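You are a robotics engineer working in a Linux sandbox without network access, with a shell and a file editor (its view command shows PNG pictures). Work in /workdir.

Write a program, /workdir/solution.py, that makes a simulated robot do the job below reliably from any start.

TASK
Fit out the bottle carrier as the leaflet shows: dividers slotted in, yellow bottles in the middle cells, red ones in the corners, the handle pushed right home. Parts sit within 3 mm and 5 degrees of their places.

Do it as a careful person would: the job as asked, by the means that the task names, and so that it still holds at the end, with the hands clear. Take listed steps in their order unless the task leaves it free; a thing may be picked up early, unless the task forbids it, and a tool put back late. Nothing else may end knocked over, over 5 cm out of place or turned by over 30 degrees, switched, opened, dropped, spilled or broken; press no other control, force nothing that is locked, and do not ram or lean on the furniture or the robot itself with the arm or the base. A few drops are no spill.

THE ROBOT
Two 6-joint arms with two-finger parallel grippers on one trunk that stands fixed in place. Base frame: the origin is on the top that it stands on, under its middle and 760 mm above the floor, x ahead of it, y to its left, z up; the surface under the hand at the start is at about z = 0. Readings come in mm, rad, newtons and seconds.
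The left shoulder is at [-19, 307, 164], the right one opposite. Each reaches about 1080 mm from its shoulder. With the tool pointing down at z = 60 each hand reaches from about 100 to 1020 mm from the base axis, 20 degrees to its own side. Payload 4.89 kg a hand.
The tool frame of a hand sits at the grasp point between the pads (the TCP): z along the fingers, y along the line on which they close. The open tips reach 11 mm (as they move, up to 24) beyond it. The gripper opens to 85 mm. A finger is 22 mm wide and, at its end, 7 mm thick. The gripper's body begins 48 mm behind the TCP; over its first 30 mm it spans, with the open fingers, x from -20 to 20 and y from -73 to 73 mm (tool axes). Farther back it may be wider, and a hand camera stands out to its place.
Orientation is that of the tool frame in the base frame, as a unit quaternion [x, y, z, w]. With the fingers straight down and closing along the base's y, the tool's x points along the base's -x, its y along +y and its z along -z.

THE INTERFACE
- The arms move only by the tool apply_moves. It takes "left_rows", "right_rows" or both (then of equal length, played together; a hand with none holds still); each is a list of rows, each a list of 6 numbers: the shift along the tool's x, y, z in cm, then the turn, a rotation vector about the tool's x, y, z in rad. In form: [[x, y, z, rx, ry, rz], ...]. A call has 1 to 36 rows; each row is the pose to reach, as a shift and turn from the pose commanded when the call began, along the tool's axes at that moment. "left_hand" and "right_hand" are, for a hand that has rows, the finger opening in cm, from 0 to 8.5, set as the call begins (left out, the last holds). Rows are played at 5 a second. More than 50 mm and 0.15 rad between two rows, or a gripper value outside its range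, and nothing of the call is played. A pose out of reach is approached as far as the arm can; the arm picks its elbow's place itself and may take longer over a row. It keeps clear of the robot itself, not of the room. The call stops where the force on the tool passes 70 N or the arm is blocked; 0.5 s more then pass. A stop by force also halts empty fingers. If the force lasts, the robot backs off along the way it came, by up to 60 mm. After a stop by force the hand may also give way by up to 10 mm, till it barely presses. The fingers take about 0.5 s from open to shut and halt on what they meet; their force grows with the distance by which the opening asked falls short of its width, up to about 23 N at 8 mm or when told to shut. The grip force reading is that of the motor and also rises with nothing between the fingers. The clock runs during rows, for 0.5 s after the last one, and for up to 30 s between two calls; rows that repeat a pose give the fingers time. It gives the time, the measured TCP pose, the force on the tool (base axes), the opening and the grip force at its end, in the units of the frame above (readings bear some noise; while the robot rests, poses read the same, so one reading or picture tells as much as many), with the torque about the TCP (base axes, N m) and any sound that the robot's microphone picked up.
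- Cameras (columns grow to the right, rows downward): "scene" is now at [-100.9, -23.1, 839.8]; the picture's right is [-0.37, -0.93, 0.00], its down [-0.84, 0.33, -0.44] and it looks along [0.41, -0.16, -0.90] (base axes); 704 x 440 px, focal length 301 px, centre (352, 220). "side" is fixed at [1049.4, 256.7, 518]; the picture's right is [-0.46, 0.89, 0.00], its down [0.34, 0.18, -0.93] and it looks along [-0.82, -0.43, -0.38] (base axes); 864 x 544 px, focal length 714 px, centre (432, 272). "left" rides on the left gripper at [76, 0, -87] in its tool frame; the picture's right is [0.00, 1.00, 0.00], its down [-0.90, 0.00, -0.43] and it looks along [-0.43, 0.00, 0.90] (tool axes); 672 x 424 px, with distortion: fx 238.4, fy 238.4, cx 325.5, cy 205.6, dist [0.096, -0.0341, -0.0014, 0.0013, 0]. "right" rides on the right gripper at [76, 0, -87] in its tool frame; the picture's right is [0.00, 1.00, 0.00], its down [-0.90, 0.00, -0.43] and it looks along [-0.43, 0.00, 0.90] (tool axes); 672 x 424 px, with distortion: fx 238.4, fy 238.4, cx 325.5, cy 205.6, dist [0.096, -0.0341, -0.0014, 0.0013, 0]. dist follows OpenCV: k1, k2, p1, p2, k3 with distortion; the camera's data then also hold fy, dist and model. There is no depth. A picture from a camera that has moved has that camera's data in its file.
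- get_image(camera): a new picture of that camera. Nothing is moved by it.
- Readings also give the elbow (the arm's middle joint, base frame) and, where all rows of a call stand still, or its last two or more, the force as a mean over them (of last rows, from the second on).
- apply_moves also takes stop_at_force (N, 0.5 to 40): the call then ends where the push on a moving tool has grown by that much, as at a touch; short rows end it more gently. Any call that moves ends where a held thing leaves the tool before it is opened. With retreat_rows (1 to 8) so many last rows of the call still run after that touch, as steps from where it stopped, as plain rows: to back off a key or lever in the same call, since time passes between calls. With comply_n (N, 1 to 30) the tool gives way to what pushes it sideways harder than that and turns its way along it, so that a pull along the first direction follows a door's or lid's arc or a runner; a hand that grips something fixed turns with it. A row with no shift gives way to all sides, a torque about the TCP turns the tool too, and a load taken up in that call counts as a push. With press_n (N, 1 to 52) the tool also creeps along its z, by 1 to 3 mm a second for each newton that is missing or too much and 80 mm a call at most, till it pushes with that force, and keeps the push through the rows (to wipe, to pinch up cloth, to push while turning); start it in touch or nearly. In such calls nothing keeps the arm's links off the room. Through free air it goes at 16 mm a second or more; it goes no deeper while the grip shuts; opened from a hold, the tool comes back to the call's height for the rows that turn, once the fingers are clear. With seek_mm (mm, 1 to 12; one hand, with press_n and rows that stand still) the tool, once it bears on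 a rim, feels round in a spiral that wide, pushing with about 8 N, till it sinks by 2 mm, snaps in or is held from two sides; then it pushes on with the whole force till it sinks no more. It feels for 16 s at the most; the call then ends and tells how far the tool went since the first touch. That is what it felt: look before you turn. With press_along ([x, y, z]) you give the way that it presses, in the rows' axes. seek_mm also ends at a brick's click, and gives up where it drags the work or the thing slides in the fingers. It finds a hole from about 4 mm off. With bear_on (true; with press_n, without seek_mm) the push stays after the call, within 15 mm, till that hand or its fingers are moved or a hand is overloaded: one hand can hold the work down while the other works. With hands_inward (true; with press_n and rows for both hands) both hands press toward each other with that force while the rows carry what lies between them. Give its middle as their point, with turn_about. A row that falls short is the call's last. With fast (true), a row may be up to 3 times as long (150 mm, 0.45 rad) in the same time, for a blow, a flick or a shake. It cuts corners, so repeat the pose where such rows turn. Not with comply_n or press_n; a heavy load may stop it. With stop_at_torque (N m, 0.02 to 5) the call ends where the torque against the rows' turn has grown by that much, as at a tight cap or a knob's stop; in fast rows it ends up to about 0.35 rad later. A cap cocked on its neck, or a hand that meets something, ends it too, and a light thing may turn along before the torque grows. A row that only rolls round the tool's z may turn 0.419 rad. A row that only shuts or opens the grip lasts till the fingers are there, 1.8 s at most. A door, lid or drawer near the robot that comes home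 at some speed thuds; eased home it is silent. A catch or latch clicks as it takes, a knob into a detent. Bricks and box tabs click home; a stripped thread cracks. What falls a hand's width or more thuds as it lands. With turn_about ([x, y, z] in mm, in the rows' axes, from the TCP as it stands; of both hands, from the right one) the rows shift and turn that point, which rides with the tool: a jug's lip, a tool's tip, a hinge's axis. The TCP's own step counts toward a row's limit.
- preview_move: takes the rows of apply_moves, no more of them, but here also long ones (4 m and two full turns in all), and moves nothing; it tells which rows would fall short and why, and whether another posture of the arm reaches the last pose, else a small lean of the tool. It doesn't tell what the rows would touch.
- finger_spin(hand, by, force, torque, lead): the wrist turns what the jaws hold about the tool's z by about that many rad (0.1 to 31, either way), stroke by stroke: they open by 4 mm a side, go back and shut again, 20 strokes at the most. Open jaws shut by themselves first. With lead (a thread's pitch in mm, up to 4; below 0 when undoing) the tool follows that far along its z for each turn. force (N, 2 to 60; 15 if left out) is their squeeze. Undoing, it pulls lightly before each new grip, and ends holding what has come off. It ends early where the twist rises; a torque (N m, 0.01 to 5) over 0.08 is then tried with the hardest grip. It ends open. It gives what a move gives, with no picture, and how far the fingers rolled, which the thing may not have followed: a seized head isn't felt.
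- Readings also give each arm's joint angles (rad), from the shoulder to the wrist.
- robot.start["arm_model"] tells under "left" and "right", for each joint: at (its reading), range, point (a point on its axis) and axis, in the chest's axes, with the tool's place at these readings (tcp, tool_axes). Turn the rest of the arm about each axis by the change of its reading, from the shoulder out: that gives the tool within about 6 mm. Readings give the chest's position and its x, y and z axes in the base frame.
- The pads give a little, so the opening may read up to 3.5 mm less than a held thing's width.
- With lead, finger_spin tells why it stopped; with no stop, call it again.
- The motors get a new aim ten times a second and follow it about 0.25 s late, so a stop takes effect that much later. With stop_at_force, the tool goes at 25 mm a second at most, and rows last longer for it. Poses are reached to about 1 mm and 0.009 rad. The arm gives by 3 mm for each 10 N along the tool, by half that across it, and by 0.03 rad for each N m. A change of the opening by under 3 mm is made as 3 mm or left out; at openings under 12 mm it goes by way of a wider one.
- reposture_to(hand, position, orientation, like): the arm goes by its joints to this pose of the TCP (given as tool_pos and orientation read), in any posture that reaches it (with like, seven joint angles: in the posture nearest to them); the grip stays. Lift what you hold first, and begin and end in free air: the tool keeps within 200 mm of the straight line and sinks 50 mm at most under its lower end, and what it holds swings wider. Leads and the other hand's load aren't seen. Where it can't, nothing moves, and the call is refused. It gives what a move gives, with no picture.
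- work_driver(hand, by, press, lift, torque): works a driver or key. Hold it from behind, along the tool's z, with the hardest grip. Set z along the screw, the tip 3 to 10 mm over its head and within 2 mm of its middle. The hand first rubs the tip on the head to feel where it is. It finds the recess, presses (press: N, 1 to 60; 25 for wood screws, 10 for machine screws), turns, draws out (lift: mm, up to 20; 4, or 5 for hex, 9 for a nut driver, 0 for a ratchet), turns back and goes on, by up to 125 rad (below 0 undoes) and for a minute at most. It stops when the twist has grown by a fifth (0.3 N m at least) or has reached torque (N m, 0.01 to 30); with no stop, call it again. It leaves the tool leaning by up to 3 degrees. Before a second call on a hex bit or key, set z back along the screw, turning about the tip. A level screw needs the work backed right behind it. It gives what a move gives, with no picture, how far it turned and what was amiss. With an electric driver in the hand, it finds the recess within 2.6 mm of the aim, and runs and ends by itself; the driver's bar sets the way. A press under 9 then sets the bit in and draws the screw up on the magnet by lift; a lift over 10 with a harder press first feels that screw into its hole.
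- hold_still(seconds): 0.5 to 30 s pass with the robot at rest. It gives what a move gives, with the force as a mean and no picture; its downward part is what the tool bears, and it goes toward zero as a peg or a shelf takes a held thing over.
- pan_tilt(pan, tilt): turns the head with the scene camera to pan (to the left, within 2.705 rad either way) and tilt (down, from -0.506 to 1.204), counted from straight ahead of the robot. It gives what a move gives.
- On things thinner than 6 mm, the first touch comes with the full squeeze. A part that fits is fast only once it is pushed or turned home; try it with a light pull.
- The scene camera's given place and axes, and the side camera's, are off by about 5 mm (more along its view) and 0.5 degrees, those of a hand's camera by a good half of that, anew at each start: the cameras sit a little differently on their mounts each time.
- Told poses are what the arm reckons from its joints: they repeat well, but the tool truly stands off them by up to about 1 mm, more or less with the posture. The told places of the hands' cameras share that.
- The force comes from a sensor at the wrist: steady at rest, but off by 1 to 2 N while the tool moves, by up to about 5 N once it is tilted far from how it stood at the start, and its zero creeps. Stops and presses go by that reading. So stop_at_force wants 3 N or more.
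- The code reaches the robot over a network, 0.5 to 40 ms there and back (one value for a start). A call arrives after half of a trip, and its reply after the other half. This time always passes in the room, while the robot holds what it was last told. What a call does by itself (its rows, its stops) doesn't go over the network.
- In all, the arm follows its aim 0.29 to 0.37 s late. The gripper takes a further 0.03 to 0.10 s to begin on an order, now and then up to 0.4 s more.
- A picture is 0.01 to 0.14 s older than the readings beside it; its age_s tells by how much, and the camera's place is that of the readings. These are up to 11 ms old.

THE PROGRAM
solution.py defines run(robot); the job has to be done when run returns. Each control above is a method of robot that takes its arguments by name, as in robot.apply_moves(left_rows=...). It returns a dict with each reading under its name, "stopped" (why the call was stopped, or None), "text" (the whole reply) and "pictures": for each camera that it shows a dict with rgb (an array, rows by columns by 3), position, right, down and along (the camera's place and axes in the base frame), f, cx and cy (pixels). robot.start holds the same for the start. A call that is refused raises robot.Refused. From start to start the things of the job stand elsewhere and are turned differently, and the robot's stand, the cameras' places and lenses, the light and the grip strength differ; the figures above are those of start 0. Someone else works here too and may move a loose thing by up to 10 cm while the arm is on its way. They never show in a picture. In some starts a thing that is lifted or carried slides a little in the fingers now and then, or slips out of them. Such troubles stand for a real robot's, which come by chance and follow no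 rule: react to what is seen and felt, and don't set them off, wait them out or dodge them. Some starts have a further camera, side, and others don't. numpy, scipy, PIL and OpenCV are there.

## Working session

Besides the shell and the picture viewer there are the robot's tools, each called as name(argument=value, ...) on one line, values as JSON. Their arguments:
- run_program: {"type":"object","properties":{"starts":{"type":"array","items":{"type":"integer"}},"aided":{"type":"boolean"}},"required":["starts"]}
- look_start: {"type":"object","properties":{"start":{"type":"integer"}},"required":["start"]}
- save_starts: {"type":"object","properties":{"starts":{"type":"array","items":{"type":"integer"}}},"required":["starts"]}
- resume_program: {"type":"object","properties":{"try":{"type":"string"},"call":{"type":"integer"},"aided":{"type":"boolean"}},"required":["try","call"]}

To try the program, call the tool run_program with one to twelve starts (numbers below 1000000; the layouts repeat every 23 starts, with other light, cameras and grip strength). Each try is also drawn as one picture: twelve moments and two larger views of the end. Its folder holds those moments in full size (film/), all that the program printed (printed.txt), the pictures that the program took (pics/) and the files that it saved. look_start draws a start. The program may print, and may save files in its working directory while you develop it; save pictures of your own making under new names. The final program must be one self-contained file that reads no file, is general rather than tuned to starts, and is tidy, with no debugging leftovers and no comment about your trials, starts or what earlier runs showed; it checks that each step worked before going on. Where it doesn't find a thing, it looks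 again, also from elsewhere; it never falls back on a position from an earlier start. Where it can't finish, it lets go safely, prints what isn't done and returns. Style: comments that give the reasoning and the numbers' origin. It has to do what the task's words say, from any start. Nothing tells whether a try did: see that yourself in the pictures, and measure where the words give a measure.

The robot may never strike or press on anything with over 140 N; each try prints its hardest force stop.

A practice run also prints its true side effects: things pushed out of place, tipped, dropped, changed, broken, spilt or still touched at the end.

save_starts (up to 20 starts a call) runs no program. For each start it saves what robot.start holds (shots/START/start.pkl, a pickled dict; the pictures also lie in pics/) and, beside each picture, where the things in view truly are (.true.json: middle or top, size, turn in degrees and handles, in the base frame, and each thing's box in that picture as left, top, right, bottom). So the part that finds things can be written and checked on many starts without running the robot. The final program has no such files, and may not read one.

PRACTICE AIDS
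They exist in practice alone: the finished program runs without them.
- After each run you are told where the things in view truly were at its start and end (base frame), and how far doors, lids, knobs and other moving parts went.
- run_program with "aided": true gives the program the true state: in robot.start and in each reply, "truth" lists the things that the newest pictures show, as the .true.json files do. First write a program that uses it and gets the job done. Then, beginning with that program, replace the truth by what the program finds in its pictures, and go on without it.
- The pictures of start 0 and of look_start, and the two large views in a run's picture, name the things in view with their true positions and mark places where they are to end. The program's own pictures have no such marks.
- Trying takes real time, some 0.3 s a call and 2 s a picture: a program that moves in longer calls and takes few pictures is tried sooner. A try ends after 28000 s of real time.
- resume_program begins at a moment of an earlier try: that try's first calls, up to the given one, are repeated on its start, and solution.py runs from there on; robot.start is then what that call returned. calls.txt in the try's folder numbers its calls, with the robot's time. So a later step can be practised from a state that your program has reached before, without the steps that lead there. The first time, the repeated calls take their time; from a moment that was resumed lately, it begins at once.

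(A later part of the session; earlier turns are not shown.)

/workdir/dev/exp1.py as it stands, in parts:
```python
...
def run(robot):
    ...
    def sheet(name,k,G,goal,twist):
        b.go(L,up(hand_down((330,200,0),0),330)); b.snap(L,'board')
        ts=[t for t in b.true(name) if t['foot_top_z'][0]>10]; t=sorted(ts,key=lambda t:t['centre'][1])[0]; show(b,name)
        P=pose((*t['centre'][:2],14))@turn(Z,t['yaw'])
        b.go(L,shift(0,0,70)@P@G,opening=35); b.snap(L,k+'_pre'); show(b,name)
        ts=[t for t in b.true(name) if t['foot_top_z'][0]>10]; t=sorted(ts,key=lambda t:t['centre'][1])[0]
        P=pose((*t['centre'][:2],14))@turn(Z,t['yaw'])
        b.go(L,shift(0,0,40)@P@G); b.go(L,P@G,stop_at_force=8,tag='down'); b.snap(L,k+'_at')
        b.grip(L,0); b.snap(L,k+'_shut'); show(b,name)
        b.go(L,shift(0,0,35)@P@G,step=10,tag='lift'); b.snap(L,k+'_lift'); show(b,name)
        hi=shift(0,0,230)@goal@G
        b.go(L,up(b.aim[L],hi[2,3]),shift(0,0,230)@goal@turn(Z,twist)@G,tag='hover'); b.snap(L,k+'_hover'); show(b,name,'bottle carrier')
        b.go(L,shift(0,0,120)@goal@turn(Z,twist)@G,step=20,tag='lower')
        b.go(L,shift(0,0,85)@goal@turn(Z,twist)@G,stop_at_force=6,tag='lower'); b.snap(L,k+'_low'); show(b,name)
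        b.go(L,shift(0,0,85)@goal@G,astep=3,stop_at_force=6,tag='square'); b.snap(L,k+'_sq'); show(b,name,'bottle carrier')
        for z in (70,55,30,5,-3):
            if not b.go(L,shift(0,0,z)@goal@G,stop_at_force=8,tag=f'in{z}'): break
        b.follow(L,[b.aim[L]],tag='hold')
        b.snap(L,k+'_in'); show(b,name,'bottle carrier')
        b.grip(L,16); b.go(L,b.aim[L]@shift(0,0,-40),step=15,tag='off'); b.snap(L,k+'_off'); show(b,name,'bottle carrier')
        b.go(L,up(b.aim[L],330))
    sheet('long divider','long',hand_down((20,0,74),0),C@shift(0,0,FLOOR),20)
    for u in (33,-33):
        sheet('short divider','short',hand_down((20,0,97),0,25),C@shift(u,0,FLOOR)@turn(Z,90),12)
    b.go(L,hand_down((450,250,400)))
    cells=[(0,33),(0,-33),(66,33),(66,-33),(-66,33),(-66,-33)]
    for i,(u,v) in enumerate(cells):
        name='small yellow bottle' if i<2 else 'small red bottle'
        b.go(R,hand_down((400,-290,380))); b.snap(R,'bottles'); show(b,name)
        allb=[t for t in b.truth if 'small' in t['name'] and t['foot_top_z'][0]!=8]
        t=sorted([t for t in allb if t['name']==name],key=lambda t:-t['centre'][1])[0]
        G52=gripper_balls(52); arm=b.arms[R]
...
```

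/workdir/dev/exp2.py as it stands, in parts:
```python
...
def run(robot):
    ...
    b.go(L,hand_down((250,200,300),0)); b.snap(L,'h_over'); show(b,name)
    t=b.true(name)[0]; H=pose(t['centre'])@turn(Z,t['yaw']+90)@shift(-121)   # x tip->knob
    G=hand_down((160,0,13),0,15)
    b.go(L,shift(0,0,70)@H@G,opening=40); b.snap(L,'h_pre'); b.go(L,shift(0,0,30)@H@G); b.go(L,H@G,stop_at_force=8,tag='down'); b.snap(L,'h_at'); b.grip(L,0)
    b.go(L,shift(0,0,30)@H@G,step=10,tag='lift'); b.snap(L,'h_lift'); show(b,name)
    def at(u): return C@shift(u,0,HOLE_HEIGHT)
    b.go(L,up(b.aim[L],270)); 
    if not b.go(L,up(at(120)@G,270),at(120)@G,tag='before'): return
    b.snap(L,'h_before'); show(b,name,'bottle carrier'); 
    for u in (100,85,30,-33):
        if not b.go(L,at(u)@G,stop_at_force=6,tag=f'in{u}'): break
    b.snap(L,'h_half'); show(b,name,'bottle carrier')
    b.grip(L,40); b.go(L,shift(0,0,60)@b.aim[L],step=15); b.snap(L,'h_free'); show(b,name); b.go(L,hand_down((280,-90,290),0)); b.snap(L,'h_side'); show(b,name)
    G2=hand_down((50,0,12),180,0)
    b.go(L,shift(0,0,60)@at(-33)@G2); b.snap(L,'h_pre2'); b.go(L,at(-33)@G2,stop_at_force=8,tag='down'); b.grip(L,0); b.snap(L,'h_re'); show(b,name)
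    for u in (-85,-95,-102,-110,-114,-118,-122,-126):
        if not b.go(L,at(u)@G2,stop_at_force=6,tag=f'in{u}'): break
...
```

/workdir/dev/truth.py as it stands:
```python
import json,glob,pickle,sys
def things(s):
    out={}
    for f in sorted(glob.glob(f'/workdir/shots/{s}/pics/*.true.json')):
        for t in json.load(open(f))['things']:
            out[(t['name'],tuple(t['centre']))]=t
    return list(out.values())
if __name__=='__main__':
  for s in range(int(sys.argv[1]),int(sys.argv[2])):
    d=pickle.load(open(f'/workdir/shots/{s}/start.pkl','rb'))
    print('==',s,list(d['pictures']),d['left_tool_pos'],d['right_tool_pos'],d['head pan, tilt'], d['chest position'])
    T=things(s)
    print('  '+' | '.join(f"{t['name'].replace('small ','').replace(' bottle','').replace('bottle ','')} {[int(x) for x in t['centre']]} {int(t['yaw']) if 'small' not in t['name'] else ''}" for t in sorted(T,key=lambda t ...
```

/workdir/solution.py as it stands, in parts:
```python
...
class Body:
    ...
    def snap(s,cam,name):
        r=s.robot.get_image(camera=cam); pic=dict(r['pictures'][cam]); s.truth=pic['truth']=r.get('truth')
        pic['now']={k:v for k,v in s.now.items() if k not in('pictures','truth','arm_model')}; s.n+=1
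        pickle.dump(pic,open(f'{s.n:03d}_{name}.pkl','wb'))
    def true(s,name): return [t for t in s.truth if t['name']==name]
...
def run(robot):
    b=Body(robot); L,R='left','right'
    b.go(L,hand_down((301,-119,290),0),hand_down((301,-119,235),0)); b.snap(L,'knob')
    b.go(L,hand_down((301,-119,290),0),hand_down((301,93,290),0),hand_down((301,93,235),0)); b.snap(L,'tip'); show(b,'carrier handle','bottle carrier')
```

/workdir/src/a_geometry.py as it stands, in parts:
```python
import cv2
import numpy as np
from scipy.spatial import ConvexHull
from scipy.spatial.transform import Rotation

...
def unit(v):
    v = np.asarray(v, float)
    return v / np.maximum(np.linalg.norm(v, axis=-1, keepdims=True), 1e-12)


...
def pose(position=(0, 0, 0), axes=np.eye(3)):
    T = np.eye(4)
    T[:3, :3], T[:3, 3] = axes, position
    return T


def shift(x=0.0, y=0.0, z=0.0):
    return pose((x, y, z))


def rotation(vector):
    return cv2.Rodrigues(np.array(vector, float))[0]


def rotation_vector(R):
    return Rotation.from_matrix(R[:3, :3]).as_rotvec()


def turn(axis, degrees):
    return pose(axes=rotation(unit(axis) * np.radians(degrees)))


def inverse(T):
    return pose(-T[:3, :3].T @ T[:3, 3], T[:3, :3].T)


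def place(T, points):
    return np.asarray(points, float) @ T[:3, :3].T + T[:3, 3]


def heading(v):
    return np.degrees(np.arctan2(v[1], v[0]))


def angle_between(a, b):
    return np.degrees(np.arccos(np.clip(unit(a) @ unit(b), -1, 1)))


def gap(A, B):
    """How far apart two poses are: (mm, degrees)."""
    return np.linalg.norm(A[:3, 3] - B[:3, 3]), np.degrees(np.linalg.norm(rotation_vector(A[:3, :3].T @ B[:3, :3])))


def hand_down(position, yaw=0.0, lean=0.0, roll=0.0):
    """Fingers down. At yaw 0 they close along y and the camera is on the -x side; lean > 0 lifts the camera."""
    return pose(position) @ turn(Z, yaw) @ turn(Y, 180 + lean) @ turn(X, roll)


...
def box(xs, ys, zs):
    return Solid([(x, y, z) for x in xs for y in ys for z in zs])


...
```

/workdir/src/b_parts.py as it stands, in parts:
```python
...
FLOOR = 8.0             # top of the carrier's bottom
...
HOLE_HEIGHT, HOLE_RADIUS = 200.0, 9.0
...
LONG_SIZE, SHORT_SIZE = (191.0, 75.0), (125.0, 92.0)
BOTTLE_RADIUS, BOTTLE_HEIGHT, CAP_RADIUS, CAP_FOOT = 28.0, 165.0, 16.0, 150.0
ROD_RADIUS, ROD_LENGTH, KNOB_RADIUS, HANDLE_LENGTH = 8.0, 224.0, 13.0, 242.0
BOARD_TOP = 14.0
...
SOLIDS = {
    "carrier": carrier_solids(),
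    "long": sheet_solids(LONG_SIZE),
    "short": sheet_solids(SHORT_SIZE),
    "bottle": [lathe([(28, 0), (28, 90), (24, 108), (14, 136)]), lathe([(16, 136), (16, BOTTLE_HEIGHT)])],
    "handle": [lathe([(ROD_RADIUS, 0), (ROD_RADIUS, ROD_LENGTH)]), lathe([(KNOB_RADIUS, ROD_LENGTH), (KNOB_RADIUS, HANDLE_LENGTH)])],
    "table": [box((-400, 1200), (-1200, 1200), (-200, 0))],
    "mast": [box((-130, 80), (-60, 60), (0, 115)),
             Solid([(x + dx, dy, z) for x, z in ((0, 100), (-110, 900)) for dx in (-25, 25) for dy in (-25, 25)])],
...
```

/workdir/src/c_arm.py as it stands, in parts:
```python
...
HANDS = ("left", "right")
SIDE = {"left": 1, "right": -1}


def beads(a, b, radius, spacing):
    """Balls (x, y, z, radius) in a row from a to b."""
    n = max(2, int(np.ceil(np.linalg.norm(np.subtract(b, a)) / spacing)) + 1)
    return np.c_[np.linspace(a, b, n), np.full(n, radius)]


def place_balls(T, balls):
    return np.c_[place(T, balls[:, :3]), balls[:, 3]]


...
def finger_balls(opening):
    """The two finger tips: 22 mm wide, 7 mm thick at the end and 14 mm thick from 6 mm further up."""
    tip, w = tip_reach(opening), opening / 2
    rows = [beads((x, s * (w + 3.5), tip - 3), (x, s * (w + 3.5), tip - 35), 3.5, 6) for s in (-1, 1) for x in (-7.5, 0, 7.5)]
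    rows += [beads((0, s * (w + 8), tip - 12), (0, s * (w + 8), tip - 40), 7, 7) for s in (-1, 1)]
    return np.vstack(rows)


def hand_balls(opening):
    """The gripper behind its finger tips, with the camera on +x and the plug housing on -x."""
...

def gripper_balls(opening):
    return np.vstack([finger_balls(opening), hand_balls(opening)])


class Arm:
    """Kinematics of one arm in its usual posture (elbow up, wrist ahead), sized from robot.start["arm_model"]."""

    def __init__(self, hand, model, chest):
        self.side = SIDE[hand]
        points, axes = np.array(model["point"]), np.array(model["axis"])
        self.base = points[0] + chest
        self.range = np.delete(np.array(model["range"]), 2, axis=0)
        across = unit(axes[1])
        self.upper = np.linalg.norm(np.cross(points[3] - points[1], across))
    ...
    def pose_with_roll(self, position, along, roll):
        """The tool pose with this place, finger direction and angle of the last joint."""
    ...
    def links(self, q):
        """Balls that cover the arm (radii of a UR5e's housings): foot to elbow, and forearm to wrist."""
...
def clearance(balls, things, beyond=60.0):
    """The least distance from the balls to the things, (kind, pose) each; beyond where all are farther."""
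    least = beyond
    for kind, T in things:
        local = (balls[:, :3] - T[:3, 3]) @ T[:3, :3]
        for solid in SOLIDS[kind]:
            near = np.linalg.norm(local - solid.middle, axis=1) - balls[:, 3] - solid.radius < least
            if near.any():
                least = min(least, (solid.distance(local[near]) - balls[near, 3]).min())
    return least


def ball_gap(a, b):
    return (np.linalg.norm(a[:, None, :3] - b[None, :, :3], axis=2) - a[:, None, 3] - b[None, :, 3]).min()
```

View /workdir/dev/m.png

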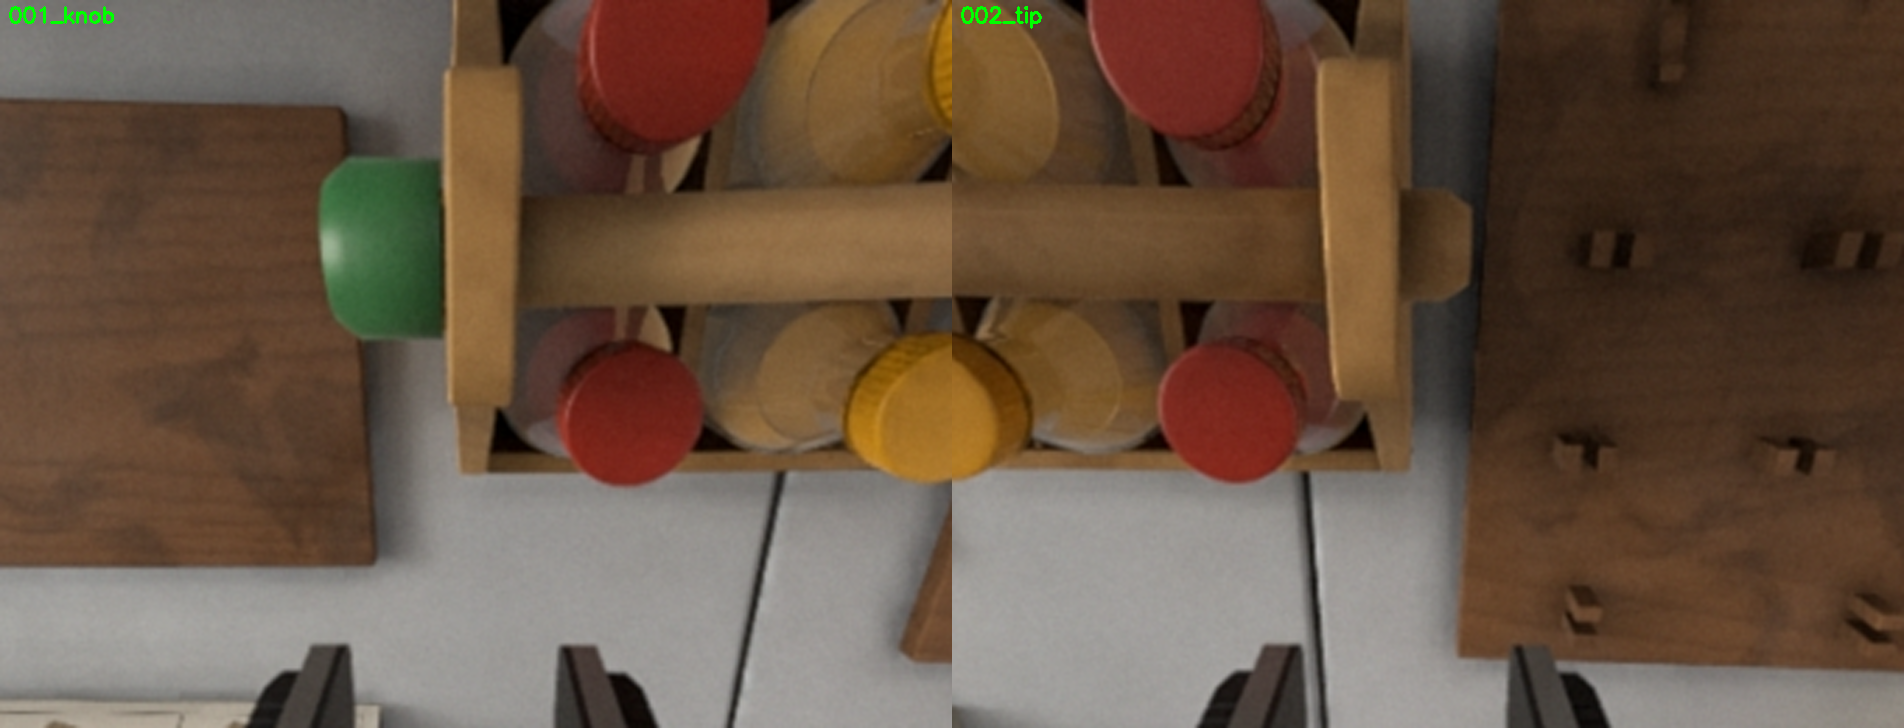

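```bash
cd /workdir
sed -i 's/ROD_RADIUS, ROD_LENGTH, KNOB_RADIUS, HANDLE_LENGTH = 8.0, 224.0, 13.0, 242.0/ROD_RADIUS, ROD_LENGTH, KNOB_RADIUS, HANDLE_LENGTH = 8.0, 223.0, 13.0, 242.0/' src/b_parts.py
cat > src/d_motion.py <<'E'
# ------------------------------------------------------------------ moving

# A parked hand is high up and points ahead, which keeps its whole arm out of the other one's way.
PARK = {hand: hand_down((400, 286 * SIDE[hand], 730), 0, -60) for hand in HANDS}
ARM_GAP = 55.0          # the controller halts when the model's balls of the two arms are 36 mm apart
SELF_GAP = 25.0


class Stuck(Exception):
    """The job cannot go on from here."""


def raised(T, z):
    return pose((T[0, 3], T[1, 3], z), T[:3, :3])


def between(A, B, share):
    turned = rotation(share * rotation_vector(A[:3, :3].T @ B[:3, :3]))
    return pose(A[:3, 3] + share * (B[:3, 3] - A[:3, 3]), A[:3, :3] @ turned)


def glide(arm, A, B, step=45.0, twist=7.5):
    """Poses from A to B, at most step mm and twist degrees apart, that start and end gently. None if out of reach."""
    qa, qb = arm.joints(A), arm.joints(B)
    if qa is None or qb is None:
        return None
    plain = gap(A, B)[1] < 40 and abs(qb[5] - qa[5]) < 2.2

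    def at(share):
        if plain:
            return between(A, B, share)
        # The last joint cannot pass +-175 degrees, so a big turn goes the way that this joint has to go.
        return arm.pose_with_roll(A[:3, 3] + share * (B[:3, 3] - A[:3, 3]), unit(A[:3, 2] + share * (B[:3, 2] - A[:3, 2])),
                                  qa[5] + share * (qb[5] - qa[5]))

    shares = np.linspace(0, 1, 2 if plain else 25)
    coarse = [at(share) for share in shares]
    if any(T is None for T in coarse):
        return None
    effort = np.cumsum([0] + [np.max(np.divide(gap(P, Q), (step, twist))) + 1e-6 for P, Q in zip(coarse, coarse[1:])])
    count = int(np.ceil(effort[-1])) + 2
    speed = np.minimum(3, np.minimum(np.arange(count) + 1, count - np.arange(count)))
    poses = [at(share) for share in np.interp(np.cumsum(speed) / speed.sum() * effort[-1], effort, shares)]
    return None if any(T is None for T in poses) else poses[:-1] + [B]


class Body:
    """The two arms. Long moves are checked against the things that are known before they are played."""

    def __init__(self, robot):
        self.robot, self.now = robot, robot.start
        self.arms = {hand: Arm(hand, self.now["arm_model"][hand], np.array(self.now["chest position"])) for hand in HANDS}
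        self.aim = {hand: self.tool(hand) for hand in HANDS}    # the commanded pose, from which rows count
        self.things = []                                        # all that has been located
        self.load = {hand: None for hand in HANDS}              # (thing, the tool's pose in the thing's frame)

    def tool(self, hand):
        return pose(self.now[hand + "_tool_pos"], Rotation.from_quat(self.now[hand + "_orientation"]).as_matrix())

    def width(self, hand):
        return self.now[hand + "_width"]

    def joints(self, hand):
        return np.delete(self.now[hand + "_joint angles"], 2)   # the third entry is a dummy

    def balls(self, hand):
        """The whole arm as it stands."""
        return np.vstack([*self.arms[hand].links(self.joints(hand)), place_balls(self.tool(hand), gripper_balls(self.width(hand)))])

    def room(self, hand, poses, opening, load=None, but=(), floor=-np.inf, other=None):
        """The least clearance of the arm, its hand and its load over these tool poses; gives up below floor."""
        things = [thing for thing in self.things if thing not in but and not (load and thing is load[0])]
        other = self.balls(OTHER[hand]) if other is None else other
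        own = gripper_balls(opening)
        if load:
            own = np.vstack([own, place_balls(inverse(load[1]), PART_BALLS[load[0].kind])])
        least = 40.0
        for T in poses:
            q = self.arms[hand].joints(T)
            if q is None:
                return -np.inf
            inner, outer = self.arms[hand].links(q)
            front = np.vstack([outer, place_balls(T, own)])
            least = min(clearance(np.vstack([inner, front]), things, least), (front[:, 2] - front[:, 3]).min() + 2,
                        ball_gap(inner, front[len(outer):]) - SELF_GAP, ball_gap(other, np.vstack([inner, front])) - ARM_GAP)
            if least < floor:
                break
        return least

    def play(self, hand, poses, opening=None, touch=None):
        """One call. Returns None if the hand got there, else "touched", "lost" or "short"."""
        back = inverse(self.aim[hand])
        call = {hand + "_rows": [[*map(float, (back @ T)[:3, 3] / 10), *map(float, rotation_vector(back @ T))] for T in poses]}
        if opening is not None:
            call[hand + "_hand"] = float(opening) / 10
        if touch:
            call["stop_at_force"] = touch
        self.now = self.robot.apply_moves(**call)
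        stopped, off = self.now["stopped"], gap(self.tool(hand), poses[-1])
        if stopped or off[0] > 8 or off[1] > 3:
            self.aim[hand] = self.tool(hand)
            return "short" if not stopped else "touched" if "force" in stopped else "lost"
        # Rows count from the controller's own aim, which is not told; leaning on the reading keeps ours from drifting.
        self.aim[hand] = between(poses[-1], self.tool(hand), 0.3)
        return None

    def follow(self, hand, legs, opening=None, touch=None):
        """Play lists of poses, as many to a call as fit. The last row is repeated, as the arm lags by a third of a second."""
        calls = [[]]
        for leg in legs:
            for piece in np.array_split(np.array(leg), len(leg) // 36 + 1):
                if len(calls[-1]) + len(piece) > 35:
                    calls.append([])
                calls[-1] += list(piece)
        for poses in calls:
            trouble = self.play(hand, poses + poses[-1:], opening, touch)
            if trouble:
                return trouble
        return None

    def legs(self, hand, start, goals, step=45.0, twist=7.5):
        legs = [glide(self.arms[hand], A, B, step, twist) for A, B in zip([start, *goals], goals)]
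        return None if any(leg is None for leg in legs) else legs

    def go(self, hand, *goals, step=45.0, twist=7.5, opening=None, touch=None):
        """Straight from pose to pose, unchecked: for short moves whose room was checked when they were chosen."""
        legs = self.legs(hand, self.aim[hand], goals, step, twist)
        return "short" if legs is None else self.follow(hand, legs, opening, touch)

    def grip(self, hand, opening):
        return self.play(hand, [self.aim[hand]] * 3, opening)

    def route(self, hand, goal, opening):
        """Legs of the first way to the goal that keeps 20 mm clear (or as much as its ends do), else of the clearest."""
        start, load = self.aim[hand], self.load[hand]
        wanted = min(20.0, self.room(hand, [start, goal], opening, load) - 1)
        ways = [[goal]]
        for z in (max(start[2, 3], goal[2, 3]), 300, 350, 410, 480, 560):
            up, over = raised(start, max(z, start[2, 3])), raised(goal, max(z, goal[2, 3]))
            ways.append([up, over, goal])
            # Near its own foot an arm would fold up, so a way may bend outwards.
            for x in (330, 430):
                middle = hand_down((x, (start[1, 3] + goal[1, 3]) / 2, max(up[2, 3], over[2, 3])))
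                ways.append([up, middle, over, goal])
        best, most = None, min(5.0, wanted - 2)
        for way in ways:
            way = [B for A, B in zip([start, *way], way) if max(gap(A, B)) > 0.01] or [goal]
            legs = self.legs(hand, start, way)
            room = -np.inf if legs is None else self.room(hand, sum(legs, []), opening, load, floor=most)
            if room > most:
                best, most = legs, room
                if room >= wanted:
                    break
        return best

    def travel(self, hand, goal, opening=None):
        """Go to the goal round everything that is known, after sending the other arm away. Returns as play does."""
        if goal is not PARK[hand]:
            self.park(OTHER[hand])
        legs = self.route(hand, goal, max(self.width(hand), opening or 0))
        return "short" if legs is None else self.follow(hand, legs, opening)

    def park(self, hand):
        if gap(self.tool(hand), PARK[hand])[0] < 20:
            return
        usual = self.arms[hand].joints(self.tool(hand))
        if usual is None or np.abs(usual - self.joints(hand)).max() > 0.2:
            self.reposture(hand, PARK[hand])
        elif self.travel(hand, PARK[hand]) and not self.load[hand]:
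            raise Stuck(f"the {hand} arm could not get out of the way")

    def reposture(self, hand, goal):
        """From an unusual posture, by the joints, into the usual one."""
        self.now = self.robot.reposture_to(hand=hand, position=goal[:3, 3].tolist(),
                                           orientation=Rotation.from_matrix(goal[:3, :3]).as_quat().tolist(),
                                           like=np.insert(self.arms[hand].joints(goal), 2, 0).tolist())
        self.aim[hand] = self.tool(hand)
E
python - <<'E'
s=open('/workdir/src/c_arm.py').read()
s=s.replace('SIDE = {"left": 1, "right": -1}\n','SIDE = {"left": 1, "right": -1}\nOTHER = {"left": "right", "right": "left"}\n')
s=s.replace('''def gripper_balls(opening):
    return np.vstack([finger_balls(opening), hand_balls(opening)])
''','''@lru_cache(maxsize=None)
def gripper_balls(opening):
    return np.vstack([finger_balls(opening), hand_balls(opening)])


def sheet_balls(size):
    return np.vstack([beads((3 - size[0] / 2, 0, z), (size[0] / 2 - 3, 0, z), 3, 9) for z in np.linspace(3, size[1] - 3, 4)])


PART_BALLS = {
    "long": sheet_balls(LONG_SIZE),
    "short": sheet_balls(SHORT_SIZE),
    "bottle": np.vstack([beads((0, 0, 28), (0, 0, 88), 28, 12), beads((0, 0, 120), (0, 0, 150), 16, 10),
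                         [(21 * np.cos(a), 21 * np.sin(a), 7, 7) for a in np.arange(12) * np.pi / 6]]),
    "handle": np.vstack([beads((0, 0, 8), (0, 0, ROD_LENGTH), ROD_RADIUS, 10), [(0, 0, 231, KNOB_RADIUS)]]),
}
''')
s=s.replace('''    """The least distance from the balls to the things, (kind, pose) each; beyond where all are farther."""
    least = beyond
    for kind, T in things:
        local = (balls[:, :3] - T[:3, 3]) @ T[:3, :3]
        for solid in SOLIDS[kind]:''','''    """The least distance from the balls to the things; beyond where all are farther."""
    least = beyond
    for thing in things:
        local = (balls[:, :3] - thing.pose[:3, 3]) @ thing.pose[:3, :3]
        for solid in SOLIDS[thing.kind]:''')
s=s.replace('''    return (np.linalg.norm(a[:, None, :3] - b[None, :, :3], axis=2) - a[:, None, 3] - b[None, :, 3]).min()''','''    return (cdist(a[:, :3], b[:, :3]) - a[:, None, 3] - b[None, :, 3]).min()''')
open('/workdir/src/c_arm.py','w').write(s)
s=open('/workdir/src/a_geometry.py').read()
s=s.replace("import cv2\n","from functools import lru_cache\n\nimport cv2\n").replace("from scipy.spatial.transform","from scipy.spatial.distance import cdist\nfrom scipy.spatial.transform")
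open('/workdir/src/a_geometry.py','w').write(s)
s=open('/workdir/src/b_parts.py').read()
s=s.replace('''    "table": [box((-400, 1200), (-1200, 1200), (-200, 0))],\n''','')
s+='''

class Thing:
    """Something that has been located."""

    def __init__(self, kind, where, colour=None):
        self.kind, self.pose, self.colour = kind, where, colour
'''
open('/workdir/src/b_parts.py','w').write(s)
E
cat > dev/survey.py <<'E'
import pickle
NAMES={'long':'long divider','short':'short divider','handle':'carrier handle','carrier':'bottle carrier'}
def tname(t): return NAMES.get(t.kind) or f'small {t.colour} bottle'
def true_pose(kind,t):
    c=np.array(t['centre'])
    if kind=='carrier': return pose((*c[:2],0))@turn(Z,t['yaw'])
    if kind in('long','short'): return pose(c)@turn(Z,t['yaw'])@shift(0,0,-t['size'][2]/2)
    if kind=='bottle': return pose((*c[:2],t['foot_top_z'][0]))
    return pose(c)@turn(Z,t['yaw']+90)@shift(-121)@turn(Y,90)
def middle(t): return place(t.pose,{'carrier':(0,0,110),'long':(0,0,37),'short':(0,0,46),'bottle':(0,0,83),'handle':(0,0,121)}[t.kind])
LEVEL=turn(Y,-90)
class Logged:
    def __init__(s,robot): s.r=robot; s.start=robot.start; s.Refused=robot.Refused; s.now=robot.start
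    def __getattr__(s,k): return getattr(s.r,k)
    def apply_moves(s,**a):
        n=s.r.apply_moves(**a); h='left' if 'left_rows' in a else 'right'; s.now=n
        extra=[l for l in n['text'].split('\n') if not l.startswith(('left_','right_','chest','head','t:','left joints','right joints','truth'))]
        print(f"  {h[0]} t{n['t']} n{len(a[h+'_rows'])} p{n[h+'_tool_pos']} F{n[h+'_force']} M{n[h+'_torque']} w{n[h+'_width']}",*[e[:230] for e in extra])
        return n
class Survey:
    def __init__(s,robot):
        s.robot=Logged(robot); s.b=Body(s.robot); s.n=0; s.seen={}
        s.b.things=[Thing('mast',np.eye(4))]
        for t in robot.start['truth']:
            kind=next((k for k,v in NAMES.items() if v==t['name']),'bottle' if 'small' in t['name'] else None)
            if kind: 
                th=Thing(kind,true_pose(kind,t),t['name'].split()[1] if kind=='bottle' else None); th.tilt=t['tilt']; s.b.things.append(th)
        s.C=[t for t in s.b.things if t.kind=='carrier'][0]; s.fitted=[]
    def snap(s,cam,name,update=True):
        r=s.robot.get_image(camera=cam); pic=dict(r['pictures'][cam]); s.truth=pic['truth']=r.get('truth'); pic['camera']=cam
        pic['now']={k:v for k,v in s.b.now.items() if k not in('pictures','truth','arm_model')}; s.n+=1
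        pic['load']={h:(l[0].kind,l[1]) for h,l in s.b.load.items() if l}
        pickle.dump(pic,open(f'{s.n:03d}_{name}.pkl','wb')); print(f'PIC {s.n:03d}_{name}')
        held={id(l[0]):h for h,l in s.b.load.items() if l}
        for h,l in s.b.load.items():
            if l: l[0].pose=s.b.tool(h)@inverse(l[1])
        for name in {t['name'] for t in s.truth}:
            mine=[th for th in s.b.things if th.kind!='mast' and tname(th)==name]; ts=[t for t in s.truth if t['name']==name]
            if not mine: continue
            from scipy.optimize import linear_sum_assignment
            D=cdist([middle(th) for th in mine],[t['centre'] for t in ts])
            for i,j in zip(*linear_sum_assignment(np.minimum(D,130))):
                th,t=mine[i],ts[j]; d=np.array(t['centre'])-middle(th)
                if id(th) in held:
                    T=s.b.tool(held[id(th)]); print('    HELD',name,'off(tool)',np.round(d@T[:3,:3],1).tolist(),t['centre'],t['yaw'],t['tilt']); th.off=d; th.tilt=t['tilt']
                else:
                    if D[i,j]>3.5 or t['tilt']!=th.tilt: print('    MOVED',name,np.round(d,0).tolist(),t['centre'],t['yaw'],t['tilt'])
                    th.pose=true_pose(th.kind,t); th.tilt=t['tilt']
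    def choose(s,h,part,grips,opening,seat):
        b=s.b; best=None; other=np.vstack([*b.arms[OTHER[h]].links(b.arms[OTHER[h]].joints(PARK[OTHER[h]])),place_balls(PARK[OTHER[h]],gripper_balls(85))])
        for k,G in enumerate(grips):
            r=b.room(h,[shift(0,0,z)@part.pose@G for z in (0,35,70,110)],opening,but=[part],other=other,floor=0)
            if r<2: continue
            r2,way=seat(G,other); sc=min(r,r2,12)-k*0.02
            if best is None or sc>best[0]: best=(sc,G,way,r,r2)
        print('CHOSE',part.kind,best and np.round([best[0],best[3],best[4]],1)); return best
    def pick(s,h,part,grips,opening,seat,tag):
        b=s.b
        for k in range(3):
            c=s.choose(h,part,grips,opening,seat)
            if not c: return None
            G=c[1]; P=part.pose
            if b.travel(h,shift(0,0,70)@P@G,opening): return None
            s.snap(h,tag+'_pre')
            if np.linalg.norm(P[:3,3]-part.pose[:3,3])<6: break
        P=part.pose
        b.go(h,shift(0,0,40)@P@G); r=b.go(h,P@G,touch=8); b.grip(h,0)
        if b.width(h)<2: s.snap(h,tag+'_missed'); b.go(h,shift(0,0,70)@b.aim[h],opening=opening); return None
        b.load[h]=(part,G); s.snap(h,tag+'_shut')
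        b.go(h,shift(0,0,35)@P@G,step=15); s.snap(h,tag+'_lift')
        return c
    def lost(s,h,part,tag):
        b=s.b
        if b.width(h)>2 and np.linalg.norm(getattr(part,'off',0))<30: return False
        print('LOST',part.kind); s.snap(h,tag+'_lost'); b.load[h]=None; s.snap('scene',tag+'_lostS'); s.snap('side',tag+'_lostD')
        b.go(h,raised(b.aim[h],max(b.aim[h][2,3],330)),opening=85); s.snap(h,tag+'_lost2'); return True
    def put(s,h,part,way,opening,tag):
        b=s.b; G=b.load[h][1]
        b.travel(h,s.C.pose@way[0]@G); s.snap(h,tag+'_hover')
        if s.lost(h,part,tag): return False
        fix=pose(-part.off) if np.linalg.norm(part.off)>2 else np.eye(4)
        b.go(h,fix@s.C.pose@way[0]@G,fix@s.C.pose@way[1]@G,step=25); s.snap(h,tag+'_low')
        if s.lost(h,part,tag): return False
        r=b.go(h,*[fix@s.C.pose@W@G for W in way[2:-1]],shift(0,0,-3)@fix@s.C.pose@way[-1]@G,touch=7,twist=3)
        s.snap(h,tag+'_in'); part.pose=b.tool(h)@inverse(G); b.load[h]=None
        b.grip(h,opening); b.go(h,shift(0,0,45)@b.aim[h],step=20); s.snap(h,tag+'_off'); s.fitted.append(part); return True
    def loose(s,kind,colour=None): return [t for t in s.b.things if t.kind==kind and t.colour==colour and t not in s.fitted and t.tilt==(90 if kind=='handle' else 0)]
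    def sheet(s,kind,goal):
        b=s.b; h='left'
        for attempt in range(2):
            parts=sorted(s.loose(kind),key=lambda t:t.pose[1,3])
            if not parts: return
            part=parts[0]
            grips=[turn(Z,f)@hand_down((o,0,z),0,l) for o,z,l in ([(7,74,10),(12,74,5),(20,74,0)] if kind=='long' else [(20,97,25),(25,97,30)]) for f in (0,180)]
            def seat(G,other):
                best=(-99,None)
                for f in (0,180):
                    for tw in ((20,-20) if kind=='long' else (0,12,-12)):
                        g=goal@turn(Z,f); way=[shift(0,0,230)@g@turn(Z,tw),shift(0,0,85)@g@turn(Z,tw),shift(0,0,85)@g,g]
                        Ts=[between(A,B,k) for A,B in zip(way,way[1:]) for k in np.linspace(0,1,5)]
                        r=b.room(h,[s.C.pose@T@G for T in Ts],20,but=[part],other=other,floor=best[0])
                        if r>best[0]: best=(r,way)
                return best
            c=s.pick(h,part,grips,35,seat,kind)
            if c and not s.lost(h,part,kind) and s.put(h,part,c[2],16,kind): return
    def bottle(s,colour,u,v):
        b=s.b; h='right'
        for attempt in range(2):
            parts=sorted(s.loose('bottle',colour),key=lambda t:-t.pose[1,3])
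            if not parts: return
            part=parts[0]; cache={}
            grips=[hand_down((0,0,163),y,l) for l in (20,0,30) for y in sorted(range(-180,180,30),key=abs)]
            def seat(G,other):
                lean=round(angle_between(G[:3,2],-Z)); y0=heading(G[:3,1])-90
                if lean not in cache:
                    cache[lean]={y:b.room(h,[shift(*place(s.C.pose,(u,v,FLOOR+z)))@hand_down((0,0,163),y,lean) for z in (0,30,60,110,170,230)],46,but=[part],other=other,floor=0) for y in range(-180,180,15)}
                y=max(cache[lean],key=lambda y:min(12,cache[lean][y])-abs(y-y0)/200)
                g=shift(u,v,FLOOR)@turn(Z,y-y0-heading(s.C.pose[:3,0])); i=shift(-np.sign(u)*4)
                return cache[lean][y],[shift(0,0,230)@i@g,shift(0,0,105)@i@g,shift(0,0,105)@g,g]
            c=s.pick(h,part,grips,52,seat,'b')
            if c and not s.lost(h,part,'b') and s.put(h,part,c[2],46,'b'): return
    def handle(s):
        b=s.b; h='left'
        def at(u): return shift(u,0,HOLE_HEIGHT)@turn(Y,90)
        for attempt in range(2):
            parts=s.loose('handle')
            if not parts: return
            part=parts[0]
            grips=[LEVEL@hand_down((160,0,12),y,l,r) for r in (0,15,-15,30,-30) for y,l in ((0,10),(0,0),(0,15),(0,-10),(180,0),(180,-10),(180,10))]
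            def seat(G,other): return b.room(h,[s.C.pose@shift(0,0,z)@at(u)@G for u,z in ((125,40),(125,0),(60,0),(0,0))],30,but=[part],other=other,floor=0),None
            c=s.pick(h,part,grips,40,seat,'h')
            if not c or s.lost(h,part,'h'): continue
            G=c[1]; b.travel(h,s.C.pose@at(125)@G); s.snap(h,'h_before'); s.snap('scene','h_beforeS')
            if s.lost(h,part,'h'): continue
            r=b.go(h,s.C.pose@at(-33)@G,touch=6); s.snap(h,'h_half')
            if r: return
            part.pose=b.tool(h)@inverse(G); b.load[h]=None; b.grip(h,40); b.go(h,shift(0,0,60)@b.aim[h],step=20); s.snap(h,'h_free')
            G2=LEVEL@hand_down((48,0,12),0,0)
            b.travel(h,shift(0,0,60)@s.C.pose@at(-33)@G2); s.snap(h,'h_pre2'); b.go(h,s.C.pose@at(-33)@G2,touch=8); b.grip(h,0); s.snap(h,'h_re')
            b.go(h,s.C.pose@at(-121)@G2,touch=6); s.snap(h,'h_home'); b.grip(h,40); b.go(h,shift(0,0,60)@b.aim[h],step=20); return
def run(robot):
    s=Survey(robot); b=s.b
    for h in ('right','left'):
        b.park(OTHER[h]); c=s.C.pose[:3,3]
        if h=='right': b.travel(h,hand_down((400,-290,400),0)); s.snap(h,'overR'); b.travel(h,hand_down((400,-330,380),-60,10)); s.snap(h,'overR')
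        else: b.travel(h,hand_down((400,150,400),0)); s.snap(h,'overL')
        for y in (0,-90,90) if h=='right' else (90,0,-90):
            T=hand_down(c+(0,0,290),y,10); print('view',b.travel(h,T)); s.snap(h,'cal'+h[0])
        if h=='right': b.park(h); s.robot.pan_tilt(pan=0,tilt=1.15); s.snap('scene','scene')
    s.sheet('long',shift(0,0,FLOOR))
    for u in (33,-33): s.sheet('short',shift(u,0,FLOOR)@turn(Z,90))
    for i,(u,v) in enumerate([(0,33),(0,-33),(66,33),(66,-33),(-66,33),(-66,-33)]): s.bottle('yellow' if i<2 else 'red',u,v)
    s.handle()
    b.travel('left',hand_down(s.C.pose[:3,3]+(60,0,330),0)); s.snap('left','end')
E
cat src/a_geometry.py src/b_parts.py src/c_arm.py src/d_motion.py dev/survey.py > solution.py
cat > dev/fake.py <<'E'
"""Kinematic stand-in for the robot: checks row limits and planning without physics."""
import pickle,sys,time,numpy as np
sys.path.insert(0,'/workdir/dev'); sys.path.insert(0,'/workdir')
import truth
import solution as S
class Fake:
    class Refused(Exception): pass
    def __init__(s,n):
        s.start=pickle.load(open(f'/workdir/shots/{n}/start.pkl','rb')); s.start['truth']=truth.things(n); s.now=dict(s.start); s.now['text']=''; s.now['stopped']=None
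        s.b=S.Body(s); s.T={h:s.b.tool(h) for h in S.HANDS}; s.t=0; s.calls=0
    def set(s,h,T):
        s.T[h]=T; q=s.b.arms[h].joints(T); assert q is not None
        s.now=dict(s.now); s.now[h+'_tool_pos']=T[:3,3].round(1).tolist(); s.now[h+'_orientation']=S.Rotation.from_matrix(T[:3,:3]).as_quat().tolist(); s.now[h+'_joint angles']=np.insert(q,2,0).tolist(); s.now['t']=round(s.t,1)
    def apply_moves(s,**a):
        h='left' if 'left_rows' in a else 'right'; rows=a[h+'_rows']; assert 1<=len(rows)<=36
        P=np.eye(4); s.calls+=1
        for r in rows:
            Q=S.pose(np.array(r[:3])*10,S.rotation(r[3:])); d,g=S.gap(P,Q); assert d<=50 and g<=8.59,(d,g); P=Q
            s.t+=max(.2,d/25 if 'stop_at_force' in a else 0)
        s.t+=.5; s.set(h,s.T[h]@P)
        if h+'_hand' in a: s.now[h+'_width']=a[h+'_hand']*10 or 10
        return s.now
    def reposture_to(s,hand,position,orientation,like): s.set(hand,S.pose(position,S.Rotation.from_quat(orientation).as_matrix())); return s.now
    def pan_tilt(s,**a): return s.now
E
cat > dev/fakerun.py <<'E'
from fake import *
import io,contextlib
def snap(s,cam,name):
    for h,l in s.b.load.items():
        if l: l[0].off=np.zeros(3)
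    print('PIC',name)
S.Survey.snap=snap
for n in map(int,sys.argv[1:]):
    f=Fake(n); t=time.time(); o=io.StringIO()
    try:
        with contextlib.redirect_stdout(o): S.run(f)
    except Exception as e: print('EXC',repr(e))
    L=o.getvalue().split('\n'); open(f'/tmp/fake{n}.txt','w').write(o.getvalue())
    print(n,'t',round(f.t),'calls',f.calls,'cpu',round(time.time()-t),[l[6:] for l in L if l.startswith('CHOSE')],[l for l in L if l.startswith('view') and 'None' not in l],sum(l.endswith('_off') or l.endswith('home') for l in L))
E
cd dev; python fakerun.py 0 7 12
```

```text
0 t 284 calls 100 cpu 6 ['long [11.9 13.  12. ]', 'short [ 4.8 31.9  4.8]', 'short [ 4.8 40.   4.8]', 'bottle [12.  16.6 18.2]', 'bottle [12.  12.9 16.4]', 'bottle [12.  12.9 16.4]', 'bottle [12.  18.9 16.2]', 'bottle [12.  16.7 12. ]', 'bottle [12.  21.9 16.2]', 'bottle [12.  20.8 12. ]', 'bottle [12.  20.8 12. ]', 'handle [11.8 16.1 18. ]'] [] 8
7 t 281 calls 100 cpu 5 ['long [11.9 13.  12. ]', 'short [ 4.8 30.5  4.8]', 'short [ 4.8 40.   4.8]', 'bottle [12.  16.9 30.1]', 'bottle [12.  17.5 16.4]', 'bottle [12.  17.5 16.4]', 'bottle [12.  35.  16.2]', 'bottle [12. 24. 12.]', 'bottle [11.9 21.5 16.2]', 'bottle [12. 30. 12.]', 'bottle [12. 30. 12.]', 'handle [11.8 16.1 17.9]'] [] 8
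12 t 338 calls 119 cpu 4 ['long [11.6 11.7 12. ]', 'short [ 4.8 27.5  4.8]', 'short [ 4.8 40.   4.8]', 'bottle [12.  16.6 18.2]', 'bottle [12.  17.1 23.1]', 'bottle [12.  17.1 16.2]', 'bottle [12. 40. 12.]', 'bottle [12.  17.1 16.2]', 'bottle [12.  21.1 12. ]', 'handle [12.  21.5 19.7]'] [] 10
```

```bash
cd /workdir; grep -n -A12 "CHOSE bottle" /tmp/fake0.txt | sed -n 48,110p | cut -c1-150; python dev/truth.py 0 1
```

```text
143-  r t213.8 n4 p[223.0, -387.0, 217.0] F[0.0, 0.0, 0.0] M[0.0, 0.0, 0.0] w52.0 
144-  r t216.1 n4 p[223.0, -387.0, 177.0] F[0.0, 0.0, 0.0] M[0.0, 0.0, 0.0] w52.0 
145-  r t217.2 n3 p[223.0, -387.0, 177.0] F[0.0, 0.0, 0.0] M[0.0, 0.0, 0.0] w10 
146-PIC b_shut
147-  r t218.9 n6 p[223.0, -387.0, 212.0] F[0.0, 0.0, 0.0] M[0.0, 0.0, 0.0] w10 
148-PIC b_lift
149-  r t225.0 n28 p[258.0, -55.0, 401.0] F[0.0, 0.0, 0.0] M[0.0, 0.0, 0.0] w10 
150-PIC b_hover
151-  r t227.9 n12 p[258.0, -55.0, 276.0] F[0.0, 0.0, 0.0] M[0.0, 0.0, 0.0] w10 
152-PIC b_low
--
158:CHOSE bottle [12.  20.8 12. ]
159:CHOSE bottle [12.  20.8 12. ]
160-CHOSE handle [11.8 16.1 18. ]
161-  r t240.4 n18 p[400.0, -286.0, 730.0] F[0.0, 0.0, 0.0] M[0.0, 0.0, 0.0] w46.0 
162-  l t244.7 n19 p[166.0, 124.0, 113.0] F[0.0, 0.0, 0.0] M[0.0, 0.0, 0.0] w40.0 
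163-PIC h_pre
164-  l t246.0 n4 p[166.0, 124.0, 83.0] F[0.0, 0.0, 0.0] M[0.0, 0.0, 0.0] w40.0 
165-  l t248.3 n4 p[166.0, 124.0, 43.0] F[0.0, 0.0, 0.0] M[0.0, 0.0, 0.0] w40.0 
166-  l t249.4 n3 p[166.0, 124.0, 43.0] F[0.0, 0.0, 0.0] M[0.0, 0.0, 0.0] w10 
167-PIC h_shut
168-  l t251.1 n6 p[166.0, 124.0, 78.0] F[0.0, 0.0, 0.0] M[0.0, 0.0, 0.0] w10 
169-PIC h_lift
170-  l t256.8 n26 p[225.0, -402.0, 212.0] F[0.0, 0.0, 0.0] M[0.0, 0.0, 0.0] w10 
171-PIC h_before
== 0 ['scene', 'right', 'left', 'side'] [473.2, -35.1, 393.5] [299.3, -368.7, 386.3] [-0.374, 1.119] [-0.2, -0.1, 163.9]
  board [270, -387, 7] -90 | carrier [225, -117, 110] -90 | carrier leaflet [546, -437, 133] -89 | carrier handle [166, 163, 31] 180 | glass [614, 113, 45] -180 | long divider [392, 163, 52] -90 | short divider [269, 174, 60] 0 | short divider [269, 84, 60] 0 | red [317, -387, 97]  | red [317, -297, 97]  | red [209, -504, 97]  | red [223, -387, 97]  | yellow [317, -475, 97]  | yellow [223, -299, 97]  | water carafe [610, 228, 105] -180
```

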